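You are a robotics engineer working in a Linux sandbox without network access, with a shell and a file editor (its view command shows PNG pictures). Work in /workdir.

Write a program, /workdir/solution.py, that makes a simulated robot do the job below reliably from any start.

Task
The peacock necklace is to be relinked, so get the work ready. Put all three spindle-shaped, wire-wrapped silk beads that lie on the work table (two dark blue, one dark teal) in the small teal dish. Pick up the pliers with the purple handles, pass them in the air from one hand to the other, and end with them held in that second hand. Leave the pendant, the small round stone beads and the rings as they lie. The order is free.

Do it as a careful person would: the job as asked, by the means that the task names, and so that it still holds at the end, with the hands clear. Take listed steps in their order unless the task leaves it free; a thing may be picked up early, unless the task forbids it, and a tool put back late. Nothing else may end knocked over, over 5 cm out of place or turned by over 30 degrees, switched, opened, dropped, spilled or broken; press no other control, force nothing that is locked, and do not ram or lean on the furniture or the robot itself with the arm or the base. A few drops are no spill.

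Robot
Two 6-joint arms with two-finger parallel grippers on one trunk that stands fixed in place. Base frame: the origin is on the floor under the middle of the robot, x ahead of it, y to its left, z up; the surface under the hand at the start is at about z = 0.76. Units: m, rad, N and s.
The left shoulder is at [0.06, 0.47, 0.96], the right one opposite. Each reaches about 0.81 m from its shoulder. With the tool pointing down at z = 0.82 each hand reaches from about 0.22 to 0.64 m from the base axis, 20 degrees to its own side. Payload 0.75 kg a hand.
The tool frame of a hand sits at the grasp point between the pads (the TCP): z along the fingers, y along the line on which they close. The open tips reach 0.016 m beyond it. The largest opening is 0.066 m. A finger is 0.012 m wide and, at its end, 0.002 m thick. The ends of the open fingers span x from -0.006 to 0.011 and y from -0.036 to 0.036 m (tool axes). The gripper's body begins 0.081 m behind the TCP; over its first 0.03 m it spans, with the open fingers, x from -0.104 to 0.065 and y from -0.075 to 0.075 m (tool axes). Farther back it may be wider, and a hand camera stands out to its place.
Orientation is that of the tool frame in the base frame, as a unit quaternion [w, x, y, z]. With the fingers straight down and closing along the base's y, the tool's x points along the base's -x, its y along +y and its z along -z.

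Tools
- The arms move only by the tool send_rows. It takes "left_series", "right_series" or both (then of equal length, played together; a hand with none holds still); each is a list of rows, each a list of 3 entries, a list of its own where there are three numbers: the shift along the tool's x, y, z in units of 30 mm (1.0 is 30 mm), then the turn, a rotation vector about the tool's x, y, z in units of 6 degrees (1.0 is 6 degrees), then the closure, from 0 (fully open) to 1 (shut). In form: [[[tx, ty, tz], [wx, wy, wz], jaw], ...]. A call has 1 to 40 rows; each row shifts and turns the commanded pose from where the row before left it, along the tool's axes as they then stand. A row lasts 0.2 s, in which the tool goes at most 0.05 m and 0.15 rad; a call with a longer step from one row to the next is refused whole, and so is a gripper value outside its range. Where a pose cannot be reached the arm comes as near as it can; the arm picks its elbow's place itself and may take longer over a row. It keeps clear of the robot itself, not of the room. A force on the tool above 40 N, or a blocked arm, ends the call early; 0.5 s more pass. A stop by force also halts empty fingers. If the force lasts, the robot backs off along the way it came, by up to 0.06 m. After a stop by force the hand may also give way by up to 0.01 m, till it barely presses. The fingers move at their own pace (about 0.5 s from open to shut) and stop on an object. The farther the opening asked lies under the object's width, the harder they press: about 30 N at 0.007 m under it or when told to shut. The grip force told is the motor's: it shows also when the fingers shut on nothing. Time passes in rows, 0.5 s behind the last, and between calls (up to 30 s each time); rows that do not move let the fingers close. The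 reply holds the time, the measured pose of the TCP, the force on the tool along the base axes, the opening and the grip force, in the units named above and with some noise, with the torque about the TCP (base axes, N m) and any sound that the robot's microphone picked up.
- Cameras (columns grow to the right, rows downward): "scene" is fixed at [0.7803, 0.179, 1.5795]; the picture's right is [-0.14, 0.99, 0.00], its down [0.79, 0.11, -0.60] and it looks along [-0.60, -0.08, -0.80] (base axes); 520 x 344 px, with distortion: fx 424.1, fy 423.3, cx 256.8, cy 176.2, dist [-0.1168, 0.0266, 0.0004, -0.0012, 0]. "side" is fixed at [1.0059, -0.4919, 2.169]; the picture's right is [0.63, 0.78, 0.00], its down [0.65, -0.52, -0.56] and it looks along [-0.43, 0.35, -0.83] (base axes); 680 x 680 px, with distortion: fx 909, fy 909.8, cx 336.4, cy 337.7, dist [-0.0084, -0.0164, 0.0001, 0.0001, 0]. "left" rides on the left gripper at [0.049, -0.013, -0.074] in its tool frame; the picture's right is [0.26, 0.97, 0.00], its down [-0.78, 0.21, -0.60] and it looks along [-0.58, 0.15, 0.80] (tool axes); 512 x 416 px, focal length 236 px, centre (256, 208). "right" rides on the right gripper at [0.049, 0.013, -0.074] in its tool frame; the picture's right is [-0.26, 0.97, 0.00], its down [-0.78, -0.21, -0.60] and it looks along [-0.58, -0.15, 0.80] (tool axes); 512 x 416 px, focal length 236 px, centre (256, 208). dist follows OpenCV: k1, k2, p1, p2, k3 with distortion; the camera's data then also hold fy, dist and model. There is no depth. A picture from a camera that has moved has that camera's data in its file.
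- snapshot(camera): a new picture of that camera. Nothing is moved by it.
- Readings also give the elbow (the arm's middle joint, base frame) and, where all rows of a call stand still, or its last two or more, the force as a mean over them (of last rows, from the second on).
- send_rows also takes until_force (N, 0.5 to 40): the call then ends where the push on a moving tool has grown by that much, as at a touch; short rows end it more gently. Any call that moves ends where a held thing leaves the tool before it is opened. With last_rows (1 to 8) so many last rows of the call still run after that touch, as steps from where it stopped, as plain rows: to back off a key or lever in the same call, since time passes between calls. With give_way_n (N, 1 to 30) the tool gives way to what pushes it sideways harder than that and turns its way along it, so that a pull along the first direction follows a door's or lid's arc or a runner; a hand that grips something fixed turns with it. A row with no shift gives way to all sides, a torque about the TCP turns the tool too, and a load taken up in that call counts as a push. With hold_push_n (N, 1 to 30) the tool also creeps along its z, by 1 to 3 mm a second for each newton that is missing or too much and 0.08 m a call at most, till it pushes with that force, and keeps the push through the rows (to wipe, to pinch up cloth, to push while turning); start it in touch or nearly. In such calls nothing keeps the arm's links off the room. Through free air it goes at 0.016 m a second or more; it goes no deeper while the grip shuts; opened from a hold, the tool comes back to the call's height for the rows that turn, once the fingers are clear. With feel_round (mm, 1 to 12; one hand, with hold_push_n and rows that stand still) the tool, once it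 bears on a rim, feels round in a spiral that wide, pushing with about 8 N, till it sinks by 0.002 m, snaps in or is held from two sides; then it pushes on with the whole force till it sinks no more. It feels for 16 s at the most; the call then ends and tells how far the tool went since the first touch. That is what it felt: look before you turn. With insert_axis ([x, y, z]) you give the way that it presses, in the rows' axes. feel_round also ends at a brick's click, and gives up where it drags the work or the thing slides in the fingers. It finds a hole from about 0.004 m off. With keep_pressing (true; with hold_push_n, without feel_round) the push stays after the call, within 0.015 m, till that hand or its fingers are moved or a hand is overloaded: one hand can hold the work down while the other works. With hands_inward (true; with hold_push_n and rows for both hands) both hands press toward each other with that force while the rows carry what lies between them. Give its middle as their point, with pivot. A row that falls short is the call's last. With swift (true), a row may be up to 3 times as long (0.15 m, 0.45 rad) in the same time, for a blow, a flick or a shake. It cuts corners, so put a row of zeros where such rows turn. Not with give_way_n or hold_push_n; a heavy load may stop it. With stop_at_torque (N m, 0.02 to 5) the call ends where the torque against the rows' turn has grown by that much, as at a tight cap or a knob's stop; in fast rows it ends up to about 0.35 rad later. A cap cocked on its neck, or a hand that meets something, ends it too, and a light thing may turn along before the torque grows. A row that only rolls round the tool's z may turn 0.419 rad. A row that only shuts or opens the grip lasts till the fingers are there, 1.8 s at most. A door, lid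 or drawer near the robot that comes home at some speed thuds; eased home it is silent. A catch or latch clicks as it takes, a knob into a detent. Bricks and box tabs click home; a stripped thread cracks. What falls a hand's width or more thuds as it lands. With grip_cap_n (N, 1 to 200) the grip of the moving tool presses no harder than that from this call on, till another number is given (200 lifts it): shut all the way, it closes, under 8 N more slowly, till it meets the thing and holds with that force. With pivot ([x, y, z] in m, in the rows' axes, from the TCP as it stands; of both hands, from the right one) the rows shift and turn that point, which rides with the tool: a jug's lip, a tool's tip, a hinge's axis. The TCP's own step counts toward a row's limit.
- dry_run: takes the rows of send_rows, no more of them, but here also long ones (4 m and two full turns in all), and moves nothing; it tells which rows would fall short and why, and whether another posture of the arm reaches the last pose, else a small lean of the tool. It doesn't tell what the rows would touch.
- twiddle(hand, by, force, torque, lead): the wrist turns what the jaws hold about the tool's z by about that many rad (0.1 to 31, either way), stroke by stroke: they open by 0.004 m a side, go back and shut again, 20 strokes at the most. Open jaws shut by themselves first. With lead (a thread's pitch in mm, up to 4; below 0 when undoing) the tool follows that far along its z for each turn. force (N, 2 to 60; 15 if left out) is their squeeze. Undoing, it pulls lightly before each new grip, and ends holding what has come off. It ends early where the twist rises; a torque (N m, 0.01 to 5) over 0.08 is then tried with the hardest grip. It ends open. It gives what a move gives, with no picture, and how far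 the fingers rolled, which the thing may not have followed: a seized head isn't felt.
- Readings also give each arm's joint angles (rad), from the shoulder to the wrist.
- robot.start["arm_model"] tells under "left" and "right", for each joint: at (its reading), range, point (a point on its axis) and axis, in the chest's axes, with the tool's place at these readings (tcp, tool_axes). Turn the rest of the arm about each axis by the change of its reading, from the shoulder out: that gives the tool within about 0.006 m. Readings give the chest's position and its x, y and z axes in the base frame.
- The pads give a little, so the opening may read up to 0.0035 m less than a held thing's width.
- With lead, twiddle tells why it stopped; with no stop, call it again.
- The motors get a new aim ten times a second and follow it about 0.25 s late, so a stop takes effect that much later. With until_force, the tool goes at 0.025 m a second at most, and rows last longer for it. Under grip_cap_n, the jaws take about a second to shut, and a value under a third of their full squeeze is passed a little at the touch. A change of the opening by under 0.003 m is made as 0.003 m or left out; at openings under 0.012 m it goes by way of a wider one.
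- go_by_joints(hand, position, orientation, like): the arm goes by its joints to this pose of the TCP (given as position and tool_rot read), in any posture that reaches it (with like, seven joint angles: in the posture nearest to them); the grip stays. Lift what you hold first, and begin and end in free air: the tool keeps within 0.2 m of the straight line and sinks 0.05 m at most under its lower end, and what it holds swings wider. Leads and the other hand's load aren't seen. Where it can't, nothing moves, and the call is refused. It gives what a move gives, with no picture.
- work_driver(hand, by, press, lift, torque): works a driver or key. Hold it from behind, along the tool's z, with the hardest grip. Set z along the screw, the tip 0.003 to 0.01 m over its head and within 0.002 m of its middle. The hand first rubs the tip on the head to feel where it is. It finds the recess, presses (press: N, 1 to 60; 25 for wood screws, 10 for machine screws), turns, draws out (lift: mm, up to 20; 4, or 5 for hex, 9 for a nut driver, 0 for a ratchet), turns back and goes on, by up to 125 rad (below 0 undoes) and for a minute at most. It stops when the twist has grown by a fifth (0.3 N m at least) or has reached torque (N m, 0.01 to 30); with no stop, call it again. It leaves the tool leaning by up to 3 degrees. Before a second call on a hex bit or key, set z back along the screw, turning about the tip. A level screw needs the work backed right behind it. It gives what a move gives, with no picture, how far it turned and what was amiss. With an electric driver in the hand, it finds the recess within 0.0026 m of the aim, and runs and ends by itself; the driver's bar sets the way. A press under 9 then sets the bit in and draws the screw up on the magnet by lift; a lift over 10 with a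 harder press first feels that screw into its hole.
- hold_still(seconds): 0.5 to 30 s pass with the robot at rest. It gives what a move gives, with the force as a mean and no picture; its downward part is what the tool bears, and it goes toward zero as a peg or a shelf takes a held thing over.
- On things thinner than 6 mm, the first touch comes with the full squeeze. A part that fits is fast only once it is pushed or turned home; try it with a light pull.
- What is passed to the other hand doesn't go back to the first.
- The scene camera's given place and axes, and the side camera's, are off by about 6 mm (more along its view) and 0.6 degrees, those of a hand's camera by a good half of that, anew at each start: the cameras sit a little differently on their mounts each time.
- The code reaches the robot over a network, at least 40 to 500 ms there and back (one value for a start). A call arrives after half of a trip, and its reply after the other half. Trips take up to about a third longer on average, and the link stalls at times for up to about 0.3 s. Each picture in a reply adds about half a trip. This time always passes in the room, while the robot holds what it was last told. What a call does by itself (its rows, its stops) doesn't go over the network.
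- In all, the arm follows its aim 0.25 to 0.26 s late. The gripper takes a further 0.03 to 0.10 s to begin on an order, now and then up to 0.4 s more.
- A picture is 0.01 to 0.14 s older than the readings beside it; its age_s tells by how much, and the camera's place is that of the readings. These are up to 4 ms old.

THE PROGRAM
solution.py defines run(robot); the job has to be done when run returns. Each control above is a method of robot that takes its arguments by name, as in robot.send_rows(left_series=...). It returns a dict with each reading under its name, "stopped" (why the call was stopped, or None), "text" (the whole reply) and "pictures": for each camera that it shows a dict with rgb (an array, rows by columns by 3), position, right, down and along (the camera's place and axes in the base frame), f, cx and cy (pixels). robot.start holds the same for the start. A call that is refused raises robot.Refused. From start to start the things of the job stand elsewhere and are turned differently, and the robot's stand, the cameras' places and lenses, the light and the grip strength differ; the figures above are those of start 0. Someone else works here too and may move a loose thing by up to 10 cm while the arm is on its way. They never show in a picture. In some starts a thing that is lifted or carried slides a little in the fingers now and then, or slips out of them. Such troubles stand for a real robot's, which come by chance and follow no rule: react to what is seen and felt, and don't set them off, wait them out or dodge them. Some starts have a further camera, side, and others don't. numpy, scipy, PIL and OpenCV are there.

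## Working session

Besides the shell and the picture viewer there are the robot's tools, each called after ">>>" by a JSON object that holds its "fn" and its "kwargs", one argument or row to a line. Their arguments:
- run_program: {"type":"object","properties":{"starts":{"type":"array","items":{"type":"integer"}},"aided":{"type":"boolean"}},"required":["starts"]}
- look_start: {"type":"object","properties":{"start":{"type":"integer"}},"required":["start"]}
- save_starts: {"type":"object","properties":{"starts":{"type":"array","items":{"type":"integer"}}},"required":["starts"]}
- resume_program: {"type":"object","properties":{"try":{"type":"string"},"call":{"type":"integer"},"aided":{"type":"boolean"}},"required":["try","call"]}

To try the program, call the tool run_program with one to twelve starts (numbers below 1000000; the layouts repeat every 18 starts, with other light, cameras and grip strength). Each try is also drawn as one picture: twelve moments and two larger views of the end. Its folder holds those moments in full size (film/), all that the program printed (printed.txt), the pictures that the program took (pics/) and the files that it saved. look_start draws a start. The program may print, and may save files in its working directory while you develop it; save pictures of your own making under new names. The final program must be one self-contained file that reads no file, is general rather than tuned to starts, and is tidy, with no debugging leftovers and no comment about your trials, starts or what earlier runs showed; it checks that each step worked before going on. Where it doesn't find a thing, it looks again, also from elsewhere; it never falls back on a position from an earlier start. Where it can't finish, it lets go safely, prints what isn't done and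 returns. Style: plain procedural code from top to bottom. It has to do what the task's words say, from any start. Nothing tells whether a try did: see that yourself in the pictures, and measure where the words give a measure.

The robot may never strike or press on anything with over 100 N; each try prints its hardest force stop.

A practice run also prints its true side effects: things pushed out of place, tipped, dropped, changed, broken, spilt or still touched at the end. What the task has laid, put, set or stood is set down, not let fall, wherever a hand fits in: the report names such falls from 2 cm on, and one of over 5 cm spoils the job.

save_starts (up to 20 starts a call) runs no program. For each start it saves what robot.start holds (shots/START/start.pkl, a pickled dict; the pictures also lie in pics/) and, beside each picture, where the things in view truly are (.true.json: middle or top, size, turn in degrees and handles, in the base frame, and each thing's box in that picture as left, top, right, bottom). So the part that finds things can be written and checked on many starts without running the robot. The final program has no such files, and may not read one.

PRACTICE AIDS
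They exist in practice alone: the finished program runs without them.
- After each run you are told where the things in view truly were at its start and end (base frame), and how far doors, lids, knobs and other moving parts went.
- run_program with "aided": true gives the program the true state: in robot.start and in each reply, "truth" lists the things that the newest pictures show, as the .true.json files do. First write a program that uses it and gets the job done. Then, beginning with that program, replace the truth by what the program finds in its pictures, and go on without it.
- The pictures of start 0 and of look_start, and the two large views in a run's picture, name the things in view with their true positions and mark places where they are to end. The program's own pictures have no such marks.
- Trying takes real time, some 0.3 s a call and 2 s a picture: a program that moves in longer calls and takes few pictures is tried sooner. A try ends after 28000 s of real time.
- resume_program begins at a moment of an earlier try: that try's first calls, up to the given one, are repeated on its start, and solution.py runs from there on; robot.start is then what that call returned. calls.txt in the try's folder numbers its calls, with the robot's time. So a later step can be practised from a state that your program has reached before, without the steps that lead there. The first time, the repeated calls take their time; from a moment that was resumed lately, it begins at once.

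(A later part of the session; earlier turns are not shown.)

```bash
cd /workdir; ls runs/002_start0 runs/002_start0/*/; cut -c1-700 runs/002_start0/printed.txt | head -190; head -20 runs/002_start0/calls.txt | cut -c1-200
```

```text
runs/002_start0:
calls.txt
film
film.png
pics
printed.txt
solution.py

runs/002_start0/film/:
00_0s.png
01_11s.png
02_17s.png
03_28s.png
04_33s.png
05_46s.png
06_53s.png
07_64s.png
08_69s.png
09_81s.png
10_87s.png
11_97s.png

runs/002_start0/pics/:
000_left.json
000_left.png
000_right.json
000_right.png
000_scene.json
000_scene.png
000_side.json
000_side.png
033_left.json
033_left.png
060_left.json
060_left.png
061_side.json
061_side.png
062_scene.json
062_scene.png
084_left.json
084_left.png
[{'name': 'wire-wrapped silk bead', 'centre': [0.338, -0.079, 0.765], 'size': [0.036, 0.011, 0.01], 'yaw': -99.0, 'tilt': 1, 'foot_top_z': [0.759, 0.771]}, {'name': 'findings dish', 'centre': [0.462, -0.042, 0.77], 'size': [0.08, 0.078, 0.02], 'yaw': 66.0, 'tilt': 0, 'foot_top_z': [0.76, 0.78]}, {'name': 'wire-wrapped silk bead', 'centre': [0.287, 0.07, 0.765], 'size': [0.035, 0.012, 0.011], 'yaw': -69.0, 'tilt': 0, 'foot_top_z': [0.76, 0.771]}, {'name': 'wire-wrapped silk bead', 'centre': [0.406, 0.102, 0.765], 'size': [0.038, 0.011, 0.01], 'yaw': 114.0, 'tilt': 3, 'foot_top_z': [0.759, 0.771]}, {'name': 'chain-nose pliers', 'centre': [0.283, 0.348, 0.764], 'size': [0.138, 0.022, 0.009], 'y
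['Refused', 'start']
start 0.0 [0.3072 0.1778 1.081 ] [0.57 0.46 0.  ] [-0.2, 0.3, -0.3] 0.0659 0.0 None ['scene', 'right', 'left', 'side']
still 1.2 [0.3072 0.1778 1.081 ] [0.57 0.46 0.  ] [-3.2, 2.2, -2.8] 0.0659 0.0 None []
still 2.4 [0.3072 0.1778 1.081 ] [0.57 0.46 0.  ] [-1.8, 2.3, -2.8] 0.0659 0.1 None []
still 3.7 [0.3072 0.1778 1.081 ] [0.57 0.46 0.  ] [-2.6, 2.4, -3.0] 0.0659 0.1 None []
time_s: 3.7
left_position: [0.3072, 0.1778, 1.081]
left_tool_rot: [-0.004, 0.0, 1.0, 0.005]
left_wrist_force: [-2.6, 2.4, -3.0]
left_mean force: [-2.45, 2.88, -2.96]
left_torque: [-0.05, -0.18, 0.04]
left_width: 0.0659
left_grip_force: 0.1
left_joint angles: [0.869, 0.091, 0.0, 1.388, 0.0, 1.676, 0.869]
left_elbow: [0.116, 0.404, 1.2531]
right_position: [0.3316, -0.1242, 1.0255]
right_tool_rot: [-0.005, -0.001, 1.0, -0.005]
right_wrist_force: [4.8, 6.5, 4.8]
right_mean force: [5.27, 6.29, 4.69]
right_torque: [-0.32, 0.23, 0.02]
right_width: 0.0659
right_grip_force: 0.0
right_joint angles: [0.904, 0.29, 0.0, 1.3, 0.002, 1.567, 0.902]
right_elbow: [0.148, -0.3581, 1.231]
left joints allow a turn about the tool's z of: [3.84, -2.094]
chest position: [0.0, -0.0001, 0.9601]
chest axes: [[1.0, 0.0, 0.0], [0.0, 1.0, 0.0], [0.0, 0.0, 1.0]]
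x+30 5.0 [0.3347 0.1786 1.0829] [0.34 0.23 0.  ] [-12.4, 12.5, -11.3] 0.0659 0.1 None []
x+30 6.3 [0.3651 0.1781 1.0835] [0.34 0.34 0.  ] [-14.7, 13.4, -12.3] 0.0659 0.1 None []
x+30 7.6 [0.3951 0.1777 1.0836] [0.34 0.34 0.  ] [-17.4, 14.5, -12.7] 0.0659 0.1 None []
time_s: 7.6
left_position: [0.3951, 0.1777, 1.0836]
left_tool_rot: [-0.003, 0.0, 1.0, 0.003]
left_wrist_force: [-17.4, 14.5, -12.7]
left_torque: [-0.21, -0.35, 0.03]
left_width: 0.0659
left_grip_force: 0.1
left_joint angles: [0.717, 0.325, 0.0, 1.052, 0.0, 1.773, 0.716]
left_elbow: [0.1751, 0.3701, 1.2251]
right_position: [0.3316, -0.1241, 1.0255]
right_tool_rot: [-0.005, -0.001, 1.0, -0.005]
right_wrist_force: [5.4, 6.0, 4.4]
right_torque: [-0.28, 0.21, -0.02]
right_width: 0.0659
right_grip_force: 0.0
right_joint angles: [0.904, 0.29, 0.0, 1.3, 0.002, 1.567, 0.902]
right_elbow: [0.148, -0.3581, 1.231]
left joints allow a turn about the tool's z of: [3.665, -2.269]
chest position: [0.0, -0.0001, 0.9601]
chest axes: [[1.0, 0.0, 0.0], [0.0, 1.0, 0.0], [0.0, 0.0, 1.0]]
still 8.8 [0.3962 0.1777 1.0835] [0.34 0.34 0.  ] [-18.0, 13.8, -12.4] 0.0659 0.0 None []
still 10.1 [0.3962 0.1777 1.0835] [0.34 0.34 0.  ] [-17.2, 13.7, -12.8] 0.0659 0.1 None []
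still 11.4 [0.3962 0.1777 1.0835] [0.34 0.34 0.  ] [-17.5, 14.7, -13.0] 0.0659 0.2 None []
x-3 12.7 [0.3962 0.1778 1.0835] [0.34 0.34 0.  ] [-0.9, 2.1, 0.8] 0.0659 0.1 None []
x-3 13.9 [0.3938 0.1778 1.0776] [0.8  0.92 0.11] [10.9, -9.5, 7.6] 0.0659 0.2 None []
x-3 15.2 [0.3913 0.1771 1.0732] [1.15 1.26 0.11] [17.7, -14.3, 9.7] 0.0659 0.1 None []
x-3 16.6 [0.3893 0.1762 1.0708] [1.37 1.6  0.11] [19.5, -16.7, 9.2] 0.0659 0.0 None []
x-3 18.0 [0.3863 0.1773 1.0703] [1.37 1.6  0.11] [18.2, -15.7, 9.7] 0.0659 0.0 None []
x-3 19.2 [0.3834 0.1774 1.0712] [1.37 1.49 0.11] [18.7, -16.6, 9.8] 0.0659 0.1 None []
z-45 20.7 [0.381  0.1782 1.0256] [1.49 1.6  0.11] [17.3, -14.6, 6.8] 0.033 0.1 None []
z-45 22.1 [0.3804 0.1786 0.9881] [0.92 1.03 0.11] [11.0, -9.9, 5.3] 0.033 0.1 None []
z-45 23.8 [0.3804 0.179  0.9525] [0.   0.   0.11] [3.2, -2.3, 6.3] 0.033 0.0 None []
z-45 25.3 [0.3805 0.1787 0.9082] [ 0.   -0.11  0.11] [3.7, -1.8, 7.6] 0.033 0.0 None []
z-45 26.8 [0.3803 0.1789 0.8642] [ 0.   -0.11  0.11] [2.9, -2.5, 6.2] 0.033 0.0 None []
z+3 28.1 [0.3804 0.1789 0.8628] [0.   0.   0.11] [0.8, -0.6, 3.7] 0.033 0.0 None []
z+3 29.3 [0.379  0.1799 0.863 ] [0.34 0.34 0.11] [1.4, -0.7, -0.6] 0.033 0.0 None []
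z+3 30.6 [0.3777 0.1806 0.8629] [0.57 0.57 0.11] [-3.8, 4.0, -3.2] 0.033 0.3 None []
z+3 31.9 [0.3769 0.1816 0.8629] [0.92 0.92 0.11] [-5.2, 5.1, -4.2] 0.033 0.0 None []
z+3 33.1 [0.3763 0.1822 0.864 ] [1.26 1.15 0.11] [-6.5, 5.4, -5.1] 0.033 0.1 None []
z+3 34.3 [0.3758 0.1827 0.8641] [1.26 1.37 0.11] [-1.9, 0.9, -7.0] 0.033 0.2 None []
taken
dict_keys(['stopped', 'text', 'taken', 'truth', 'pictures'])
{'stopped': None, 'text': 'left hand would fall short: row 1 (row 1: the arm is stretched; short by 0.401 m and 0.0 rad; no clear posture reaches the last pose from here)', 'left hand would fall short': 'row 1 (row 1: the arm is stretched; short by 0.401 m and 0.0 rad; no clear posture reaches the last pose from here)', 'truth': [{'name': 'wire-wrapped silk bead', 'centre': [0.338, -0.079, 0.765], 'size': [0.036, 0.011, 0.01], 'yaw': -99.0, 'tilt': 1, 'foot_top_z': [0.759, 0.771]}, {'name': 'findings dish', 'centre': [0.462, -0.042, 0.77], 'size': [0.08, 0.078, 0.02], 'yaw': 66.0, 'tilt': 0, 'foot_top_z': [0.76, 0.78]}, {'name': 'wire-wrapped silk bead', 'centre': [0.287, 0.07, 0.765], 'size
z-30 36.5 [0.3804 0.1785 0.8512] [ 0.   -0.11  0.11] [3.7, -3.2, 6.1] 0.033 0.0 None []
z-30 37.7 [0.3801 0.1786 0.8206] [ 0.   -0.11  0.11] [4.4, -2.3, 6.2] 0.033 0.1 None []
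z-3 39.4 [0.3806 0.1783 0.8173] [ 0.   -0.11  0.11] [3.0, -2.6, 5.8] 0.033 0.0 None []
z-3 41.0 [0.3805 0.1784 0.8148] [-0.11 -0.11  0.11] [4.5, -1.9, 6.0] 0.033 0.2 None []
z-3 42.7 [0.3805 0.1782 0.8119] [ 0.   -0.11  0.11] [1.1, -3.0, 5.2] 0.033 0.1 None []
z-3 44.3 [0.3807 0.1781 0.8081] [ 0.   -0.11  0.11] [3.6, -2.6, 6.4] 0.033 0.0 None []
z-3 46.0 [0.3806 0.1781 0.8054] [ 0.   -0.11  0.11] [4.5, -2.4, 5.9] 0.033 0.0 None []
z-3 47.6 [0.3802 0.1787 0.8026] [-0.11 -0.11  0.11] [4.3, -2.2, 5.6] 0.033 0.0 None []
z-3 49.3 [0.3804 0.1784 0.8   ] [-0.11 -0.11  0.11] [4.0, -2.5, 6.1] 0.033 0.0 None []
z-3 50.9 [0.3803 0.1786 0.7959] [-0.11 -0.11  0.11] [4.0, -3.0, 5.9] 0.033 0.0 None []
z-3 52.6 [0.3798 0.1785 0.7925] [0. 0. 0.] [2.3, -1.7, 5.1] 0.033 0.1 None []
z-3 54.3 [0.3797 0.1777 0.7907] [ 0.   -0.11  0.  ] [4.1, -2.0, 5.5] 0.033 0.2 None []
z-3 55.9 [0.3801 0.1775 0.7873] [ 0.   -0.11  0.  ] [3.0, -2.2, 5.5] 0.033 0.1 None []
z-3 57.5 [0.3799 0.1778 0.7844] [-0.11 -0.11  0.  ] [4.2, -3.6, 5.7] 0.033 0.0 None []
z-3 59.2 [0.3799 0.1778 0.7812] [0. 0. 0.] [2.8, -2.7, 5.7] 0.033 0.0 None []
z-3 61.1 [0.38   0.1778 0.7779] [0. 0. 0.] [3.5, -2.9, 6.1] 0.033 0.0 None []
z-3 62.7 [0.3801 0.1778 0.777 ] [ 0.   -0.11  0.  ] [2.8, -2.5, 9.5] 0.033 0.4 None []
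z-3 64.5 [0.3802 0.1777 0.777 ] [-0.11 -0.11  0.  ] [-0.4, -1.0, 16.2] 0.0336 1.6 None []
z-3 66.1 [0.3802 0.1775 0.777 ] [-0.11 -0.11  0.  ] [-1.8, 1.1, 21.6] 0.0339 2.1 None []
z-3 67.8 [0.3803 0.1774 0.7769] [-0.23 -0.11  0.11] [-3.7, 2.5, 25.3] 0.0342 3.0 None []
time_s: 67.8
left_position: [0.3803, 0.1774, 0.7769]
left_tool_rot: [0.001, -0.001, 1.0, -0.002]
left_wrist_force: [-3.7, 2.5, 25.3]
left_mean force: [-3.75, 2.02, 24.93]
left_torque: [0.88, 0.62, 0.02]
left_width: 0.0342
left_grip_force: 3.0
left_joint angles: [0.74, 0.572, 0.0, 1.742, 0.002, 0.824, 0.74]
left_elbow: [0.2169, 0.3271, 1.1802]
right_position: [0.3315, -0.1242, 1.0254]
right_tool_rot: [-0.005, -0.001, 1.0, -0.005]
right_wrist_force: [4.0, 5.7, 3.6]
right_mean force: [4.62, 5.77, 4.13]
right_torque: [-0.31, 0.14, -0.03]
right_width: 0.0659
right_grip_force: 0.0
right_joint angles: [0.904, 0.29, 0.0, 1.3, 0.002, 1.567, 0.902]
right_elbow: [0.148, -0.3581, 1.231]
left joints allow a turn about the tool's z of: [3.665, -2.269]
chest position: [-0.0004, -0.0001, 0.9601]
chest axes: [[1.0, 0.0, 0.0005], [0.0, 1.0, 0.0], [-0.0005, 0.0, 1.0]]
z+3 70.9 [0.3803 0.1774 0.7769] [-0.23 -0.11  0.11] [-0.1, 0.3, 21.1] 0.0342 3.4 None []
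z+3 72.5 [0.3803 0.1774 0.7769] [-0.23 -0.11  0.11] [-3.4, 4.0, 19.6] 0.0342 3.3 None []
z+3 74.2 [0.3802 0.1776 0.7769] [-0.11 -0.11  0.11] [-2.0, 0.4, 14.4] 0.0336 1.6 None []
z+3 75.8 [0.3802 0.1778 0.7769] [-0.11 -0.11  0.11] [0.9, -0.9, 8.5] 0.0332 0.5 None []
z+3 77.5 [0.3801 0.1779 0.7769] [-0.11  0.    0.11] [5.8, -4.3, 5.0] 0.033 0.0 None []
z+3 79.1 [0.38   0.1781 0.7769] [0. 0. 0.] [7.3, -6.8, -1.5] 0.0328 0.1 None []
z+3 80.8 [0.379  0.1793 0.7772] [0.34 0.34 0.11] [8.7, -8.0, -3.6] 0.0333 0.9 None []
z+3 82.4 [0.3773 0.1807 0.7772] [0.69 0.8  0.23] [8.0, -7.9, -5.5] 0.033 0.6 None []
z+3 84.1 [0.376  0.1819 0.7771] [1.15 1.15 0.23] [11.0, -9.5, -8.0] 0.033 0.1 None []
z+3 85.7 [0.3754 0.1823 0.779 ] [1.15 1.26 0.23] [11.5, -10.3, -8.6] 0.033 0.0 None []
z+3 87.3 [0.3749 0.1828 0.7809] [1.26 1.49 0.23] [7.7, -8.0, -8.2] 0.033 0.1 None []
z+3 89.0 [0.3746 0.1832 0.7842] [1.26 1.49 0.23] [6.8, -6.7, -9.4] 0.033 0.2 None []
until 91.3 [0.3785 0.1797 0.7828] [0.46 0.34 0.23] [1.7, -0.4, -1.7] 0.033 0.0 stopped in row 7 (left hand): the force on the tool changed by as much as was asked; the commanded pose now lies on the row's line, as far along as the tool got []
time_s: 91.3
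left_position: [0.3785, 0.1797, 0.7828]
left_tool_rot: [-0.003, -0.002, 1.0, 0.004]
left_wrist_force: [1.7, -0.4, -1.7]
left_torque: [-0.34, -0.25, 0.03]
left_width: 0.033
left_grip_force: 0.0
left_joint angles: [0.738, 0.559, 0.0, 1.742, 0.002, 0.85, 0.74]
left_elbow: [0.2151, 0.3291, 1.183]
right_position: [0.3315, -0.1242, 1.0254]
right_tool_rot: [-0.005, -0.001, 1.0, -0.005]
right_wrist_force: [5.1, 5.6, 3.5]
right_torque: [-0.23, 0.17, -0.02]
right_width: 0.0659
right_grip_force: 0.1
right_joint angles: [0.904, 0.29, 0.0, 1.3, 0.002, 1.567, 0.902]
right_elbow: [0.148, -0.3581, 1.231]
left joints allow a turn about the tool's z of: [3.665, -2.269]
chest position: [0.0, -0.0001, 0.9601]
chest axes: [[1.0, 0.0, 0.0], [0.0, 1.0, 0.0], [0.0, 0.0, 1.0]]
stopped in row 7 (left hand): the force on the tool changed by as much as was asked; the commanded pose now lies on the row's line, as far along as the tool got
still 92.6 [0.3785 0.1797 0.7828] [0.46 0.34 0.23] [4.1, -3.4, -1.6] 0.033 0.0 None []
still 93.9 [0.3785 0.1797 0.7828] [0.46 0.34 0.23] [4.3, -4.0, -1.6] 0.033 0.1 None []
still 95.2 [0.3785 0.1797 0.7828] [0.46 0.34 0.23] [4.4, -2.9, -2.8] 0.033 0.0 None []
up 96.8 [0.3727 0.1846 0.8306] [1.83 1.95 0.11] [-2.2, 2.7, -9.8] 0.0 23.0 None []
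1 1.2 s send_rows
2 2.4 s send_rows
3 3.7 s send_rows
4 5.0 s send_rows
5 6.3 s send_rows
6 7.6 s send_rows
7 8.8 s send_rows
8 10.1 s send_rows
9 11.4 s send_rows
10 12.7 s send_rows
11 13.9 s send_rows
12 15.2 s send_rows
13 16.6 s send_rows
14 18.0 s send_rows
15 19.2 s send_rows
16 20.7 s send_rows
17 22.1 s send_rows
18 23.8 s send_rows
19 25.3 s send_rows
20 26.8 s send_rows
```

```bash
cd /workdir; python3 - <<'E'
import cv2,numpy as np
d='runs/002_start0/pics/'
a=[cv2.imread(d+n+'.png') for n in ['033_left','060_left','084_left']]
s=cv2.imread(d+'061_side.png')[200:500,280:620]; s=cv2.resize(s,(768,680),interpolation=cv2.INTER_CUBIC)
c=cv2.imread(d+'062_scene.png')[100:344,150:420]; c=cv2.resize(c,(768,680),interpolation=cv2.INTER_CUBIC)
cv2.imwrite('dev/v.png',np.vstack([np.hstack(a),np.hstack([s,c])]))
E
```

```text
(no output)
```

View /workdir/dev/v.png

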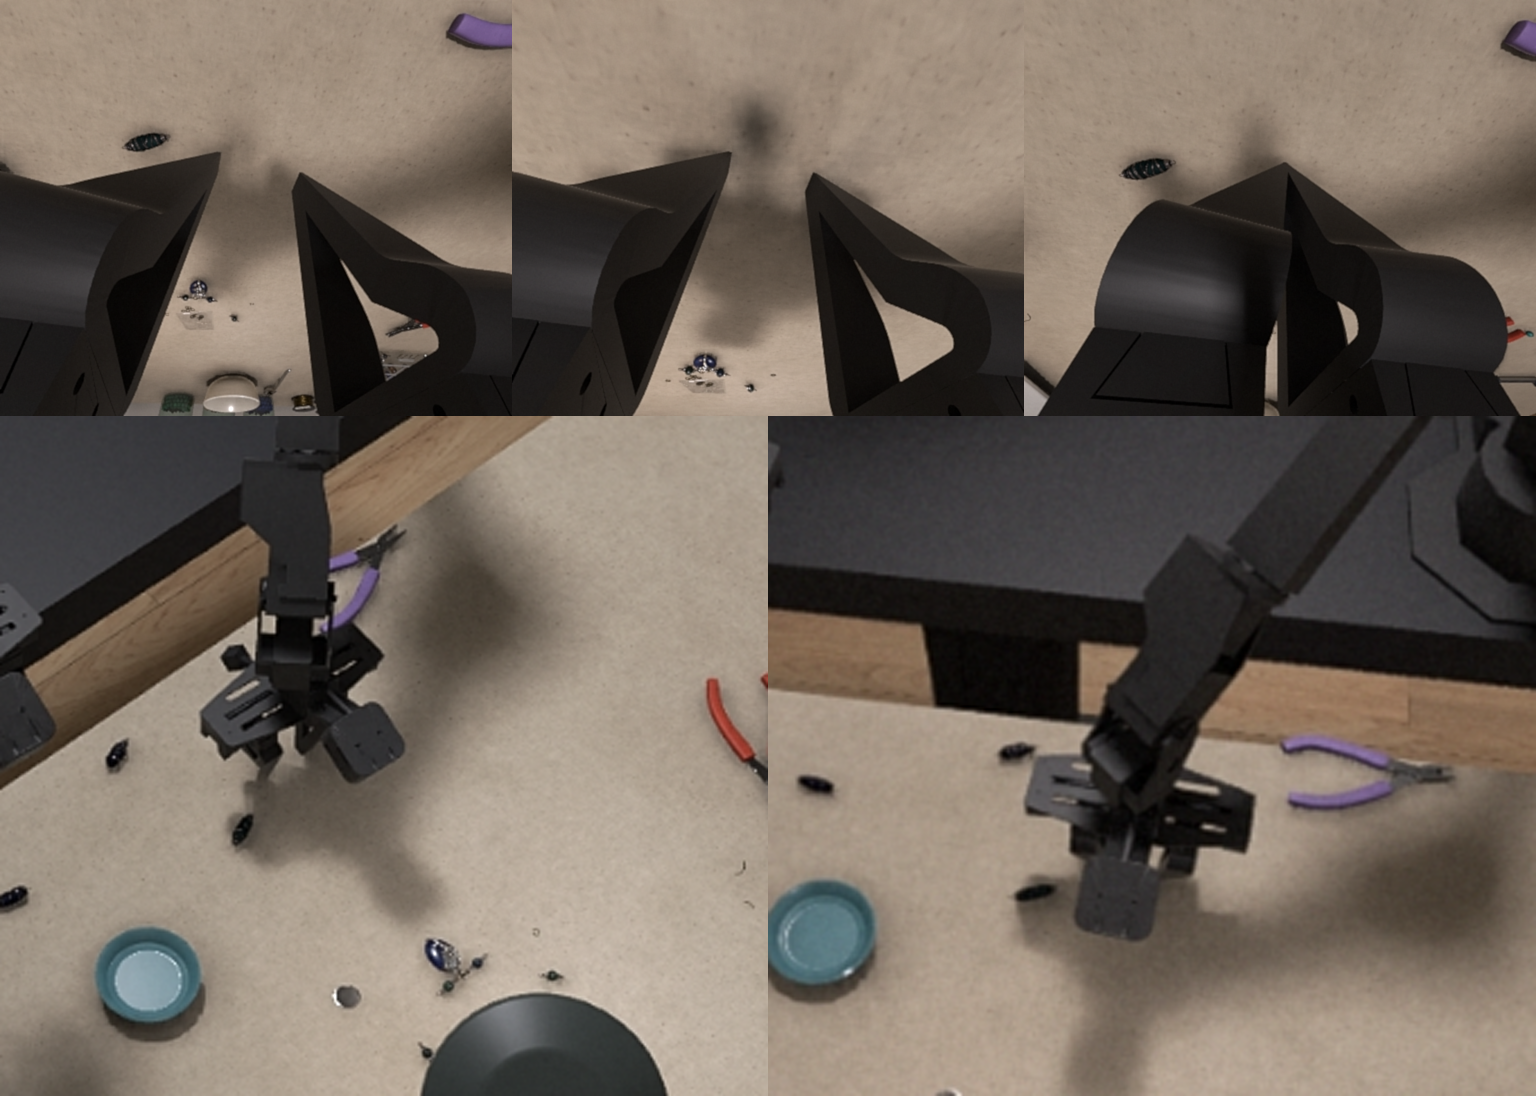

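```bash
cd /workdir; cat > dev/lib.py <<'E'
import pickle,json,glob,numpy as np,cv2
from scipy.spatial.transform import Rotation as Rot
from scipy.optimize import least_squares
np.set_printoptions(precision=4,suppress=True,linewidth=170)
def camR(p): 
    R=np.array([p['right'],p['down'],p['along']],float).T
    u,_,v=np.linalg.svd(R); return u@v
def proj(p,X,R=None,t=None):
    R=camR(p) if R is None else R; t=np.array(p['position']) if t is None else t
    c=(np.atleast_2d(X)-t)@R
    x=c[:,0]/c[:,2]; y=c[:,1]/c[:,2]
    if p.get('dist') is not None:
        k1,k2,p1,p2,k3=p['dist']; r2=x*x+y*y; g=1+k1*r2+k2*r2**2+k3*r2**3
        x,y=x*g+2*p1*x*y+p2*(r2+2*x*x), y*g+p1*(r2+2*y*y)+2*p2*x*y
    return np.c_[p['f']*x+p['cx'],p.get('fy',p['f'])*y+p['cy']]
def pose(r,h):
    q=r[h+'_tool_rot']; return np.array(r[h+'_position']), Rot.from_quat([q[1],q[2],q[3],q[0]]).as_matrix()
def load(s): return pickle.load(open(f'/workdir/shots/{s}/start.pkl','rb'))
def things(s,cam): return json.load(open(f'/workdir/shots/{s}/pics/000_{cam}.true.json'))['things']
def allthings(s):
    th={}
    for f in glob.glob(f'/workdir/shots/{s}/pics/*.true.json'):
        for t in json.load(open(f))['things']: th[(t['name'],tuple(t['centre']))]=t
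    return list(th.values())
E
cat > dev/err0.py <<'E'
from lib import *
for s in range(18):
    d=load(s)
    for cam in ['left','right','scene','side']:
        p=d['pictures'][cam]; H,W=p['rgb'].shape[:2]
        th=[t for t in things(s,cam) if 'pliers' not in t['name'] and t['box'][0]>0 and t['box'][1]>0 and t['box'][2]<W-1 and t['box'][3]<H-1]
        if not th: continue
        X=np.array([t['centre'] for t in th]); uv=np.array([[(t['box'][0]+t['box'][2])/2,(t['box'][1]+t['box'][3])/2] for t in th])
        R=camR(p); t0=p['position']
        def res(x): return np.r_[(proj(p,X,Rot.from_rotvec(x[:3]).as_matrix()@R,t0+x[3:])-uv).ravel(),x[3:]/0.01,x[:3]/0.1]
        o=least_squares(res,np.zeros(6))
        if cam in('left','right'):
            pt,Rt=pose(d,cam)
            print(s,cam,len(th),np.degrees(o.x[:3]).round(1),(o.x[3:]*1000).round(0),'rms',np.std(o.fun[:-6]).round(1),'mount',(Rt.T@(t0-pt)*1000).round(1),(Rt.T@R).T.ravel().round(3))
        else: print(s,cam,len(th),'px',(proj(p,X)-uv).mean(0).round(1),p['f'],p['model'],p['rgb'].shape)
E
cd dev; python3 err0.py; python3 - <<'E'
from lib import *
for s in range(18):
    th=allthings(s)
    print(s,[(t['name'][:9],t['centre'][:2],t['yaw']) for t in th if t['name'] in('peacock pendant','round pendant blank','round-nose pliers','howlite bead')])
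print({t['name'] for s in range(18) for t in allthings(s)})
E
```

```text
0 [('howlite b', [0.56, -0.205], 4.0), ('round-nos', [0.613, -0.142], 28.0), ('round pen', [0.566, 0.068], -90.0), ('peacock p', [0.588, 0.148], -90.0)]
1 [('peacock p', [0.638, 0.097], -90.0), ('round pen', [0.616, 0.018], -90.0)]
2 [('peacock p', [0.638, 0.097], -90.0), ('round pen', [0.616, 0.018], -90.0), ('round-nos', [0.663, -0.192], 28.0)]
3 [('round pen', [0.566, -0.032], -90.0), ('howlite b', [0.56, -0.305], 4.0), ('round-nos', [0.613, -0.242], 28.0), ('peacock p', [0.588, 0.048], -90.0)]
4 [('round-nos', [0.613, -0.192], 28.0)]
5 [('round pen', [0.566, 0.018], -90.0), ('peacock p', [0.588, 0.098], -90.0), ('round-nos', [0.613, -0.192], 28.0)]
6 [('round pen', [0.566, -0.032], -90.0), ('round-nos', [0.613, -0.242], 28.0), ('peacock p', [0.588, 0.047], -90.0)]
7 [('peacock p', [0.638, 0.097], -90.0), ('round pen', [0.616, 0.018], -90.0)]
8 [('round pen', [0.516, -0.082], -90.0), ('peacock p', [0.538, -0.003], -90.0), ('round-nos', [0.563, -0.292], 28.0)]
9 [('round-nos', [0.663, -0.192], 28.0), ('round pen', [0.616, 0.018], -90.0)]
10 [('howlite b', [0.56, -0.205], 4.0), ('round-nos', [0.613, -0.142], 28.0), ('round pen', [0.566, 0.068], -90.0), ('peacock p', [0.588, 0.147], -90.0)]
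11 [('round pen', [0.566, -0.032], -90.0), ('round-nos', [0.613, -0.242], 28.0), ('peacock p', [0.588, 0.047], -90.0)]
12 [('peacock p', [0.538, 0.047], -90.0), ('round-nos', [0.563, -0.242], 28.0), ('round pen', [0.516, -0.032], -90.0)]
13 [('round pen', [0.566, -0.082], -90.0), ('peacock p', [0.588, -0.003], -90.0), ('round-nos', [0.613, -0.292], 28.0), ('howlite b', [0.56, -0.355], 4.0)]
14 [('peacock p', [0.638, 0.097], -90.0), ('round pen', [0.616, 0.018], -90.0), ('howlite b', [0.61, -0.255], 4.0), ('round-nos', [0.663, -0.192], 28.0)]
15 [('round pen', [0.616, 0.018], -90.0), ('round-nos', [0.663, -0.192], 28.0), ('peacock p', [0.638, 0.097], -90.0)]
16 [('peacock p', [0.588, 0.047], -90.0), ('round pen', [0.566, -0.032], -90.0), ('round-nos', [0.613, -0.242], 28.0)]
17 [('round pen', [0.566, -0.032], -90.0), ('round-nos', [0.613, -0.242], 28.0), ('peacock p', [0.588, 0.047], -90.0)]
{'lobster clasp', 'round pendant blank', 'chain-nose pliers handle', 'peacock pendant', 'small clear bag', 'stone bead link', 'wire-wrapped silk bead', 'silver bangle', 'flat-nose pliers', 'round-nose pliers handle', 'flat-nose pliers handle', 'findings dish', 'wire offcut', 'round-nose pliers', 'leather polishing block', 'chain-nose pliers', 'kitchen scale tare button', 'howlite bead'}Traceback (most recent call last):
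  File "/workdir/dev/err0.py", line 6, in <module>
    th=[t for t in things(s,cam) if 'pliers' not in t['name'] and t['box'][0]>0 and t['box'][1]>0 and t['box'][2]<W-1 and t['box'][3]<H-1]
                                                                  ~^^^^^^^
KeyError: 'box'
```

```bash
cd /workdir/dev; sed -i "s/if 'pliers' not in t\['name'\] and/if 'pliers' not in t['name'] and 'box' in t and/" err0.py; python3 err0.py | cut -c1-190
```

```text
0 left 6 [-0.2 -2.2 -2.6] [-5. -0. -3.] rms 2.1 mount [ 48.9 -12.4 -75.3] [ 0.256  0.967  0.001 -0.775  0.206 -0.598 -0.578  0.152  0.801]
0 right 5 [-3.6 -1.4 -3. ] [ 4.  7. -2.] rms 1.2 mount [ 47.8  13.  -74.8] [-0.257  0.966  0.002 -0.775 -0.205 -0.598 -0.577 -0.155  0.802]
0 scene 4 px [ 2.1 -6.1] 424.1 radial (344, 520, 3)
0 side 11 px [-4.4  2.7] 909.0 radial (680, 680, 3)
1 left 4 [-2.7  0.8  3.5] [ 1. 15. 10.] rms 4.7 mount [ 48.7 -12.3 -75.4] [ 0.256  0.967 -0.001 -0.776  0.205 -0.597 -0.577  0.154  0.802]
1 right 4 [ 2.7  0.4 -4.8] [-2.  4.  1.] rms 0.2 mount [ 47.7  12.8 -75. ] [-0.255  0.967  0.    -0.775 -0.205 -0.597 -0.578 -0.153  0.802]
1 scene 9 px [0.7 0.4] 424.1 radial (344, 520, 3)
1 side 9 px [6.5 1.6] 743.1 radial (680, 680, 3)
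2 left 4 [ 5.  -4.3  0.5] [ -5. -14. -12.] rms 1.0 mount [ 48.8 -12.3 -75.5] [ 0.256  0.967 -0.001 -0.776  0.205 -0.597 -0.577  0.154  0.802]
2 right 5 [ 1.8 -3.6 -0.2] [-16.   9. -17.] rms 4.3 mount [ 47.7  12.6 -74.7] [-0.256  0.967 -0.001 -0.775 -0.206 -0.597 -0.578 -0.152  0.802]
2 scene 7 px [ 2.8 -1.5] 424.1 radial (344, 520, 3)
2 side 9 px [ 1.8 -6.4] 722.6 radial (680, 680, 3)
3 left 5 [ 2.8  0.1 -1.9] [-5. -8. -3.] rms 1.6 mount [ 48.4 -12.2 -75.5] [ 0.256  0.967  0.    -0.777  0.206 -0.595 -0.576  0.152  0.804]
3 right 6 [-2.1 -3.   0.7] [-11.   7. -10.] rms 2.0 mount [ 47.3  12.9 -74.9] [-0.257  0.966  0.    -0.776 -0.206 -0.596 -0.576 -0.153  0.803]
3 scene 10 px [-6.8  1.5] 423.3 radial (344, 520, 3)
3 side 11 px [0.7 0.2] 909.0 radial (680, 680, 3)
4 left 4 [ 0.6 -2.9  2.9] [-6. -6.  2.] rms 2.6 mount [ 48.7 -12.5 -75.3] [ 0.257  0.966 -0.001 -0.775  0.205 -0.598 -0.578  0.155  0.801]
4 right 4 [ 0.1  1.7 -1.4] [-1.  1. -4.] rms 0.2 mount [ 47.6  13.  -75.1] [-0.256  0.967 -0.    -0.777 -0.206 -0.596 -0.576 -0.152  0.803]
4 scene 4 px [-2.4 -1.6] 400.1 radial (344, 520, 3)
4 side 4 px [-8.3  0.6] 801.1 radial (680, 680, 3)
5 left 1 [ 2.9 -0.4  1.1] [ 0.  1. -0.] rms 0.0 mount [ 48.8 -12.2 -75.6] [ 0.257  0.967 -0.001 -0.776  0.206 -0.596 -0.576  0.154  0.803]
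5 right 4 [ 2.7 -2.2 -0.5] [  1. -10.  -9.] rms 1.0 mount [ 47.8  12.8 -74.9] [-0.256  0.967 -0.    -0.777 -0.206 -0.595 -0.576 -0.152  0.803]
5 scene 8 px [-5.6 -1.9] 424.1 radial (344, 520, 3)
5 side 11 px [ 2.5 -3.2] 707.9 radial (680, 680, 3)
6 left 6 [-1.   0.2 -0.8] [ -2.   7. -19.] rms 5.2 mount [ 48.7 -12.4 -75.7] [ 0.256  0.967 -0.001 -0.776  0.205 -0.597 -0.577  0.154  0.802]
6 right 6 [ 0.   0.4 -3.5] [-2.  4.  2.] rms 0.8 mount [ 47.3  12.8 -75.1] [-0.256  0.967  0.    -0.776 -0.205 -0.597 -0.577 -0.153  0.802]
6 scene 10 px [-6.  -2.4] 424.1 radial (344, 520, 3)
6 side 9 px [-3.5  1.2] 790.7 radial (680, 680, 3)
7 left 4 [ 3.2  0.1 -1.2] [-0.  2. -4.] rms 0.3 mount [ 48.7 -12.2 -75.8] [ 0.256  0.967  0.001 -0.776  0.207 -0.596 -0.576  0.152  0.803]
7 right 4 [ 2.6 -0.1 -2.7] [ 4. -3. -8.] rms 1.9 mount [ 47.2  12.8 -74.7] [-0.256  0.967  0.002 -0.776 -0.203 -0.598 -0.577 -0.155  0.802]
7 scene 4 px [ 4.1 -0.9] 409.5 radial (344, 520, 3)
7 side 12 px [-6.3  6.1] 909.0 radial (680, 680, 3)
8 left 2 [-1.6  0.8  3.6] [-1.  0.  1.] rms 0.0 mount [ 48.5 -12.3 -75.3] [ 0.254  0.967 -0.001 -0.776  0.203 -0.597 -0.577  0.153  0.802]
8 right 5 [ 1.  -0.5  0. ] [-10.  -9.  -7.] rms 1.8 mount [ 47.6  12.8 -74.9] [-0.258  0.966  0.001 -0.776 -0.206 -0.596 -0.576 -0.155  0.803]
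8 scene 8 px [-2.  -0.9] 409.3 radial (344, 520, 3)
8 side 4 px [ 3.9 -3.5] 894.1 radial (680, 680, 3)
9 left 5 [-2.1 -1.9 -2. ] [-4. -6. -0.] rms 1.3 mount [ 48.7 -12.3 -75.2] [ 0.257  0.966 -0.    -0.777  0.206 -0.595 -0.575  0.153  0.804]
9 right 3 [-1.5 -1.5 -4.9] [-16.  -6.  19.] rms 1.5 mount [ 47.5  12.7 -74.9] [-0.255  0.967  0.001 -0.776 -0.204 -0.597 -0.577 -0.153  0.802]
9 scene 4 px [ 0.4 -2.2] 406.0 radial (344, 520, 3)
9 side 5 px [-1.2  4.8] 877.9 radial (680, 680, 3)
10 left 5 [4.3 1.8 2.1] [  0. -30.  -7.] rms 1.7 mount [ 48.7 -12.4 -75.4] [ 0.256  0.967 -0.    -0.775  0.206 -0.597 -0.577  0.153  0.802]
10 right 5 [ 3.1 -1.  -2. ] [-8.  1. -2.] rms 1.2 mount [ 47.3  12.9 -75. ] [-0.256  0.967  0.001 -0.777 -0.205 -0.595 -0.575 -0.153  0.804]
10 scene 11 px [ 0.3 -1.6] 363.0 radial (344, 520, 3)
10 side 12 px [7.4 2.6] 773.8 radial (680, 680, 3)
11 left 3 [-8.5 -0.4  2. ] [ 17.  27. -47.] rms 2.4 mount [ 48.8 -12.2 -75.2] [ 0.256  0.967 -0.002 -0.776  0.205 -0.597 -0.577  0.155  0.802]
11 right 4 [ 0.5 -0.7 -1.5] [  8.  -2. -13.] rms 4.1 mount [ 47.4  12.6 -74.8] [-0.256  0.967 -0.001 -0.776 -0.206 -0.596 -0.576 -0.152  0.803]
11 scene 5 px [ 1.1 -2.4] 394.4 radial (344, 520, 3)
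11 side 5 px [-3.8 -2. ] 909.0 radial (680, 680, 3)
12 left 6 [ 1.8 -2.5  2. ] [ -3.  -1. -12.] rms 0.9 mount [ 48.7 -12.3 -75.3] [ 0.256  0.967  0.001 -0.776  0.206 -0.596 -0.576  0.152  0.803]
12 right 3 [-4.3  0.7 -1.1] [-4.  9.  0.] rms 1.0 mount [ 47.7  12.7 -74.8] [-0.256  0.967  0.003 -0.777 -0.204 -0.596 -0.576 -0.155  0.803]
12 scene 7 px [-4.7 -1.2] 424.1 radial (344, 520, 3)
12 side 7 px [7.1 1.9] 712.9 radial (680, 680, 3)
13 left 5 [-2.3 -0.8 -2.3] [-6. -7. -1.] rms 1.2 mount [ 48.9 -12.6 -75.1] [ 0.254  0.967 -0.002 -0.778  0.203 -0.595 -0.575  0.153  0.804]
13 right 5 [-2.1 -2.9 -1.8] [ 2.  5. -7.] rms 0.4 mount [ 47.3  12.8 -74.9] [-0.258  0.966  0.001 -0.777 -0.207 -0.595 -0.574 -0.154  0.804]
13 scene 9 px [-3.5 -2.2] 401.7 radial (344, 520, 3)
13 side 11 px [4.4 1.5] 909.0 radial (680, 680, 3)
14 left 3 [ 4.3 -1.8  0.3] [ 4. -3. -7.] rms 2.0 mount [ 48.6 -12.2 -75.3] [ 0.255  0.967 -0.003 -0.777  0.203 -0.596 -0.576  0.154  0.803]
14 right 3 [-2.7 -1.1  1.8] [ 3. -5. -8.] rms 0.6 mount [ 47.6  13.3 -74.8] [-0.259  0.966 -0.    -0.776 -0.208 -0.596 -0.576 -0.154  0.803]
14 scene 8 px [1.5 1.3] 424.1 radial (344, 520, 3)
14 side 6 px [-2.5 -5.1] 908.5 radial (680, 680, 3)
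15 left 6 [ 1.5  1.7 -0.7] [ 2. -2. -3.] rms 1.6 mount [ 48.8 -12.4 -75.3] [ 0.256  0.967 -0.001 -0.776  0.205 -0.596 -0.576  0.153  0.803]
15 right 4 [ 0.9 -2.6 -0.4] [-10.   5. -19.] rms 3.9 mount [ 47.6  12.5 -74.8] [-0.255  0.967  0.    -0.777 -0.205 -0.596 -0.576 -0.152  0.803]
15 scene 6 px [3.1 0.9] 398.8 radial (344, 520, 3)
15 side 6 px [10.   3.1] 688.8 radial (680, 680, 3)
16 left 4 [ 3.9 -2.4  0.7] [  8.  -5. -24.] rms 0.7 mount [ 49.  -12.3 -75.4] [ 0.255  0.967  0.    -0.777  0.205 -0.595 -0.576  0.151  0.804]
16 right 4 [ 0.6  1.8 -1.8] [1. 8. 3.] rms 1.2 mount [ 47.8  13.1 -74.6] [-0.258  0.966  0.002 -0.776 -0.206 -0.597 -0.576 -0.155  0.803]
16 scene 10 px [ 2.  -2.3] 424.1 radial (344, 520, 3)
16 side 5 px [ 3.1 -6.9] 849.1 radial (680, 680, 3)
17 left 6 [ 1.4 -0.3  1.3] [ 7.  4. -5.] rms 0.9 mount [ 48.5 -12.2 -75.3] [ 0.255  0.967  0.    -0.777  0.205 -0.596 -0.576  0.152  0.803]
17 right 3 [ 2.3 -0.4 -0.8] [-8. -8. -6.] rms 0.5 mount [ 47.4  12.7 -74.7] [-0.258  0.966  0.001 -0.776 -0.206 -0.597 -0.576 -0.155  0.803]
17 scene 9 px [-0.8 -3.1] 424.1 radial (344, 520, 3)
17 side 4 px [-5.  -0.3] 854.8 radial (680, 680, 3)
```

```bash
cd /workdir; cat > dev/base_exp.py <<'E'
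import numpy as np, pickle, time
from scipy.spatial.transform import Rotation as Rot
np.set_printoptions(precision=4,suppress=True,linewidth=170)
SH={'left':np.array([0.06,0.47,0.96]),'right':np.array([0.06,-0.47,0.96])}
S={'cmd':{},'jaw':{},'r':None,'log':[]}
def pose(r,h):
    q=r[h+'_tool_rot']; return np.array(r[h+'_position']), Rot.from_quat([q[1],q[2],q[3],q[0]]).as_matrix()
def rv(v): return Rot.from_rotvec(v).as_matrix()
def down(yaw): return rv([0,0,yaw])@np.diag([-1,1,-1.])
def init(robot):
    S['r']=robot.start
    for h in SH:
        S['cmd'][h]=pose(robot.start,h); S['jaw'][h]=0
def rows_to(h,p,R,jaw,n):
    p0,R0=S['cmd'][h]; w=Rot.from_matrix(R0.T@R).as_rotvec()/n; d=(np.array(p)-p0)/n
    return [[((R0@rv(w*i)).T@d/0.03).tolist(),(np.degrees(w)/6).tolist(),float(jaw)] for i in range(n)]
def move(robot,h,p,R,jaw=None,step=0.03,still=1,tag='',**kw):
    jaw=S['jaw'][h] if jaw is None else jaw
    p0,R0=S['cmd'][h]; p=np.array(p,float)
    n=int(max(1,np.ceil(np.linalg.norm(p-p0)/step),np.ceil(Rot.from_matrix(R0.T@R).magnitude()/0.13)))
    rows=rows_to(h,p,R,jaw,n)+[[[0,0,0],[0,0,0],float(jaw)]]*still
    r=robot.send_rows(**{h+'_series':rows},**kw)
    S['cmd'][h]=(p,R); S['jaw'][h]=jaw; S['r']=r
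    pm,Rm=pose(r,h)
    print(tag,h,r['time_s'],'at',pm,'err',((pm-p)*1000).round(1),np.degrees(Rot.from_matrix(Rm@R.T).as_rotvec()).round(1),'F',r[h+'_wrist_force'],'w',r[h+'_width'],r[h+'_grip_force'],r[h+'_joint angles'],r['stopped'],r['text'].split('chest axes')[1].split('\n')[1:])
    S['log'].append(('move',h,p,R,{k:v for k,v in r.items() if k!='pictures'}))
    return r
def snap(robot,cam):
    r=robot.snapshot(camera=cam)
    S['log'].append(('snap',cam,r['pictures'][cam],r.get('truth'),{k:v for k,v in S['r'].items() if k!='pictures'}))
    return r
def lean(h,p,R,reach=0.56):
    d=np.array(p)-SH[h]; u=np.array([d[0],d[1],0]); u/=np.linalg.norm(u)
    for a in np.radians(np.arange(0,60)):
        R2=rv(np.cross(u,[0,0,1])*a)@R
        if np.linalg.norm(d-0.2*R2[:,2])<reach: break
    return R2
def save(robot):
    pickle.dump({'start':robot.start,'log':S['log']},open('log.pkl','wb'))
E
cat dev/base_exp.py - > solution.py <<'E'
def run(robot):
    init(robot)
    T=robot.start['truth']
    dish=[t for t in T if 'dish' in t['name']][0]; beads=[t for t in T if 'silk' in t['name']]
    pl=[t for t in T if t['name']=='chain-nose pliers'][0]; hd=[t for t in T if t['name']=='chain-nose pliers handle'][0]
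    park={'left':[0.33,0.42,1.02],'right':[0.33,-0.42,1.02]}
    for h in SH: move(robot,h,park[h],down(0))
    snap(robot,'scene')
    if 'side' in robot.start['pictures']: snap(robot,'side')
    rng=np.random.default_rng(1)
    for h,sg in (('left',1),('right',-1)):
        for (x,y,z,yaw) in [(0.36,0.25,1.0,0),(0.30,0.15,1.0,-50),(0.36,0.12,0.95,-10),(0.42,0.1,0.92,30),(0.40,0.05,0.92,-60),(0.33,0.0,0.9,-30),(0.40,0.05,0.9,-130),(0.46,0.0,0.88,-50),(0.44,0.15,0.86,-80),(0.36,0.1,0.85,-20)]:
            p=[x,y*sg,z]; move(robot,h,p,lean(h,p,down(np.radians(yaw*sg))),0,still=2); snap(robot,h)
        if h=='left':
            yaw=np.radians(pl['yaw']-15); yaw=(yaw+0.8+np.pi)%(2*np.pi)-np.pi-0.8
            c=np.array(hd['pivot'])
            for z,dy,dx in ((0.92,0,0),(0.87,0,0.02),(0.84,0,0.0),(0.82,0,-0.02),(0.86,1.2,0.02),(0.86,-1.2,0.02)):
                R=down(yaw+dy); p=c-R[:,0]*dx; p[2]=z
                move(robot,h,p,R,0,still=2,tag='pl'); snap(robot,h)
        p=S['cmd'][h][0].copy(); p[2]=0.95
        move(robot,h,p,S['cmd'][h][1])
        move(robot,h,park[h],down(0))
    save(robot)
E
```

```text
(no output)
```

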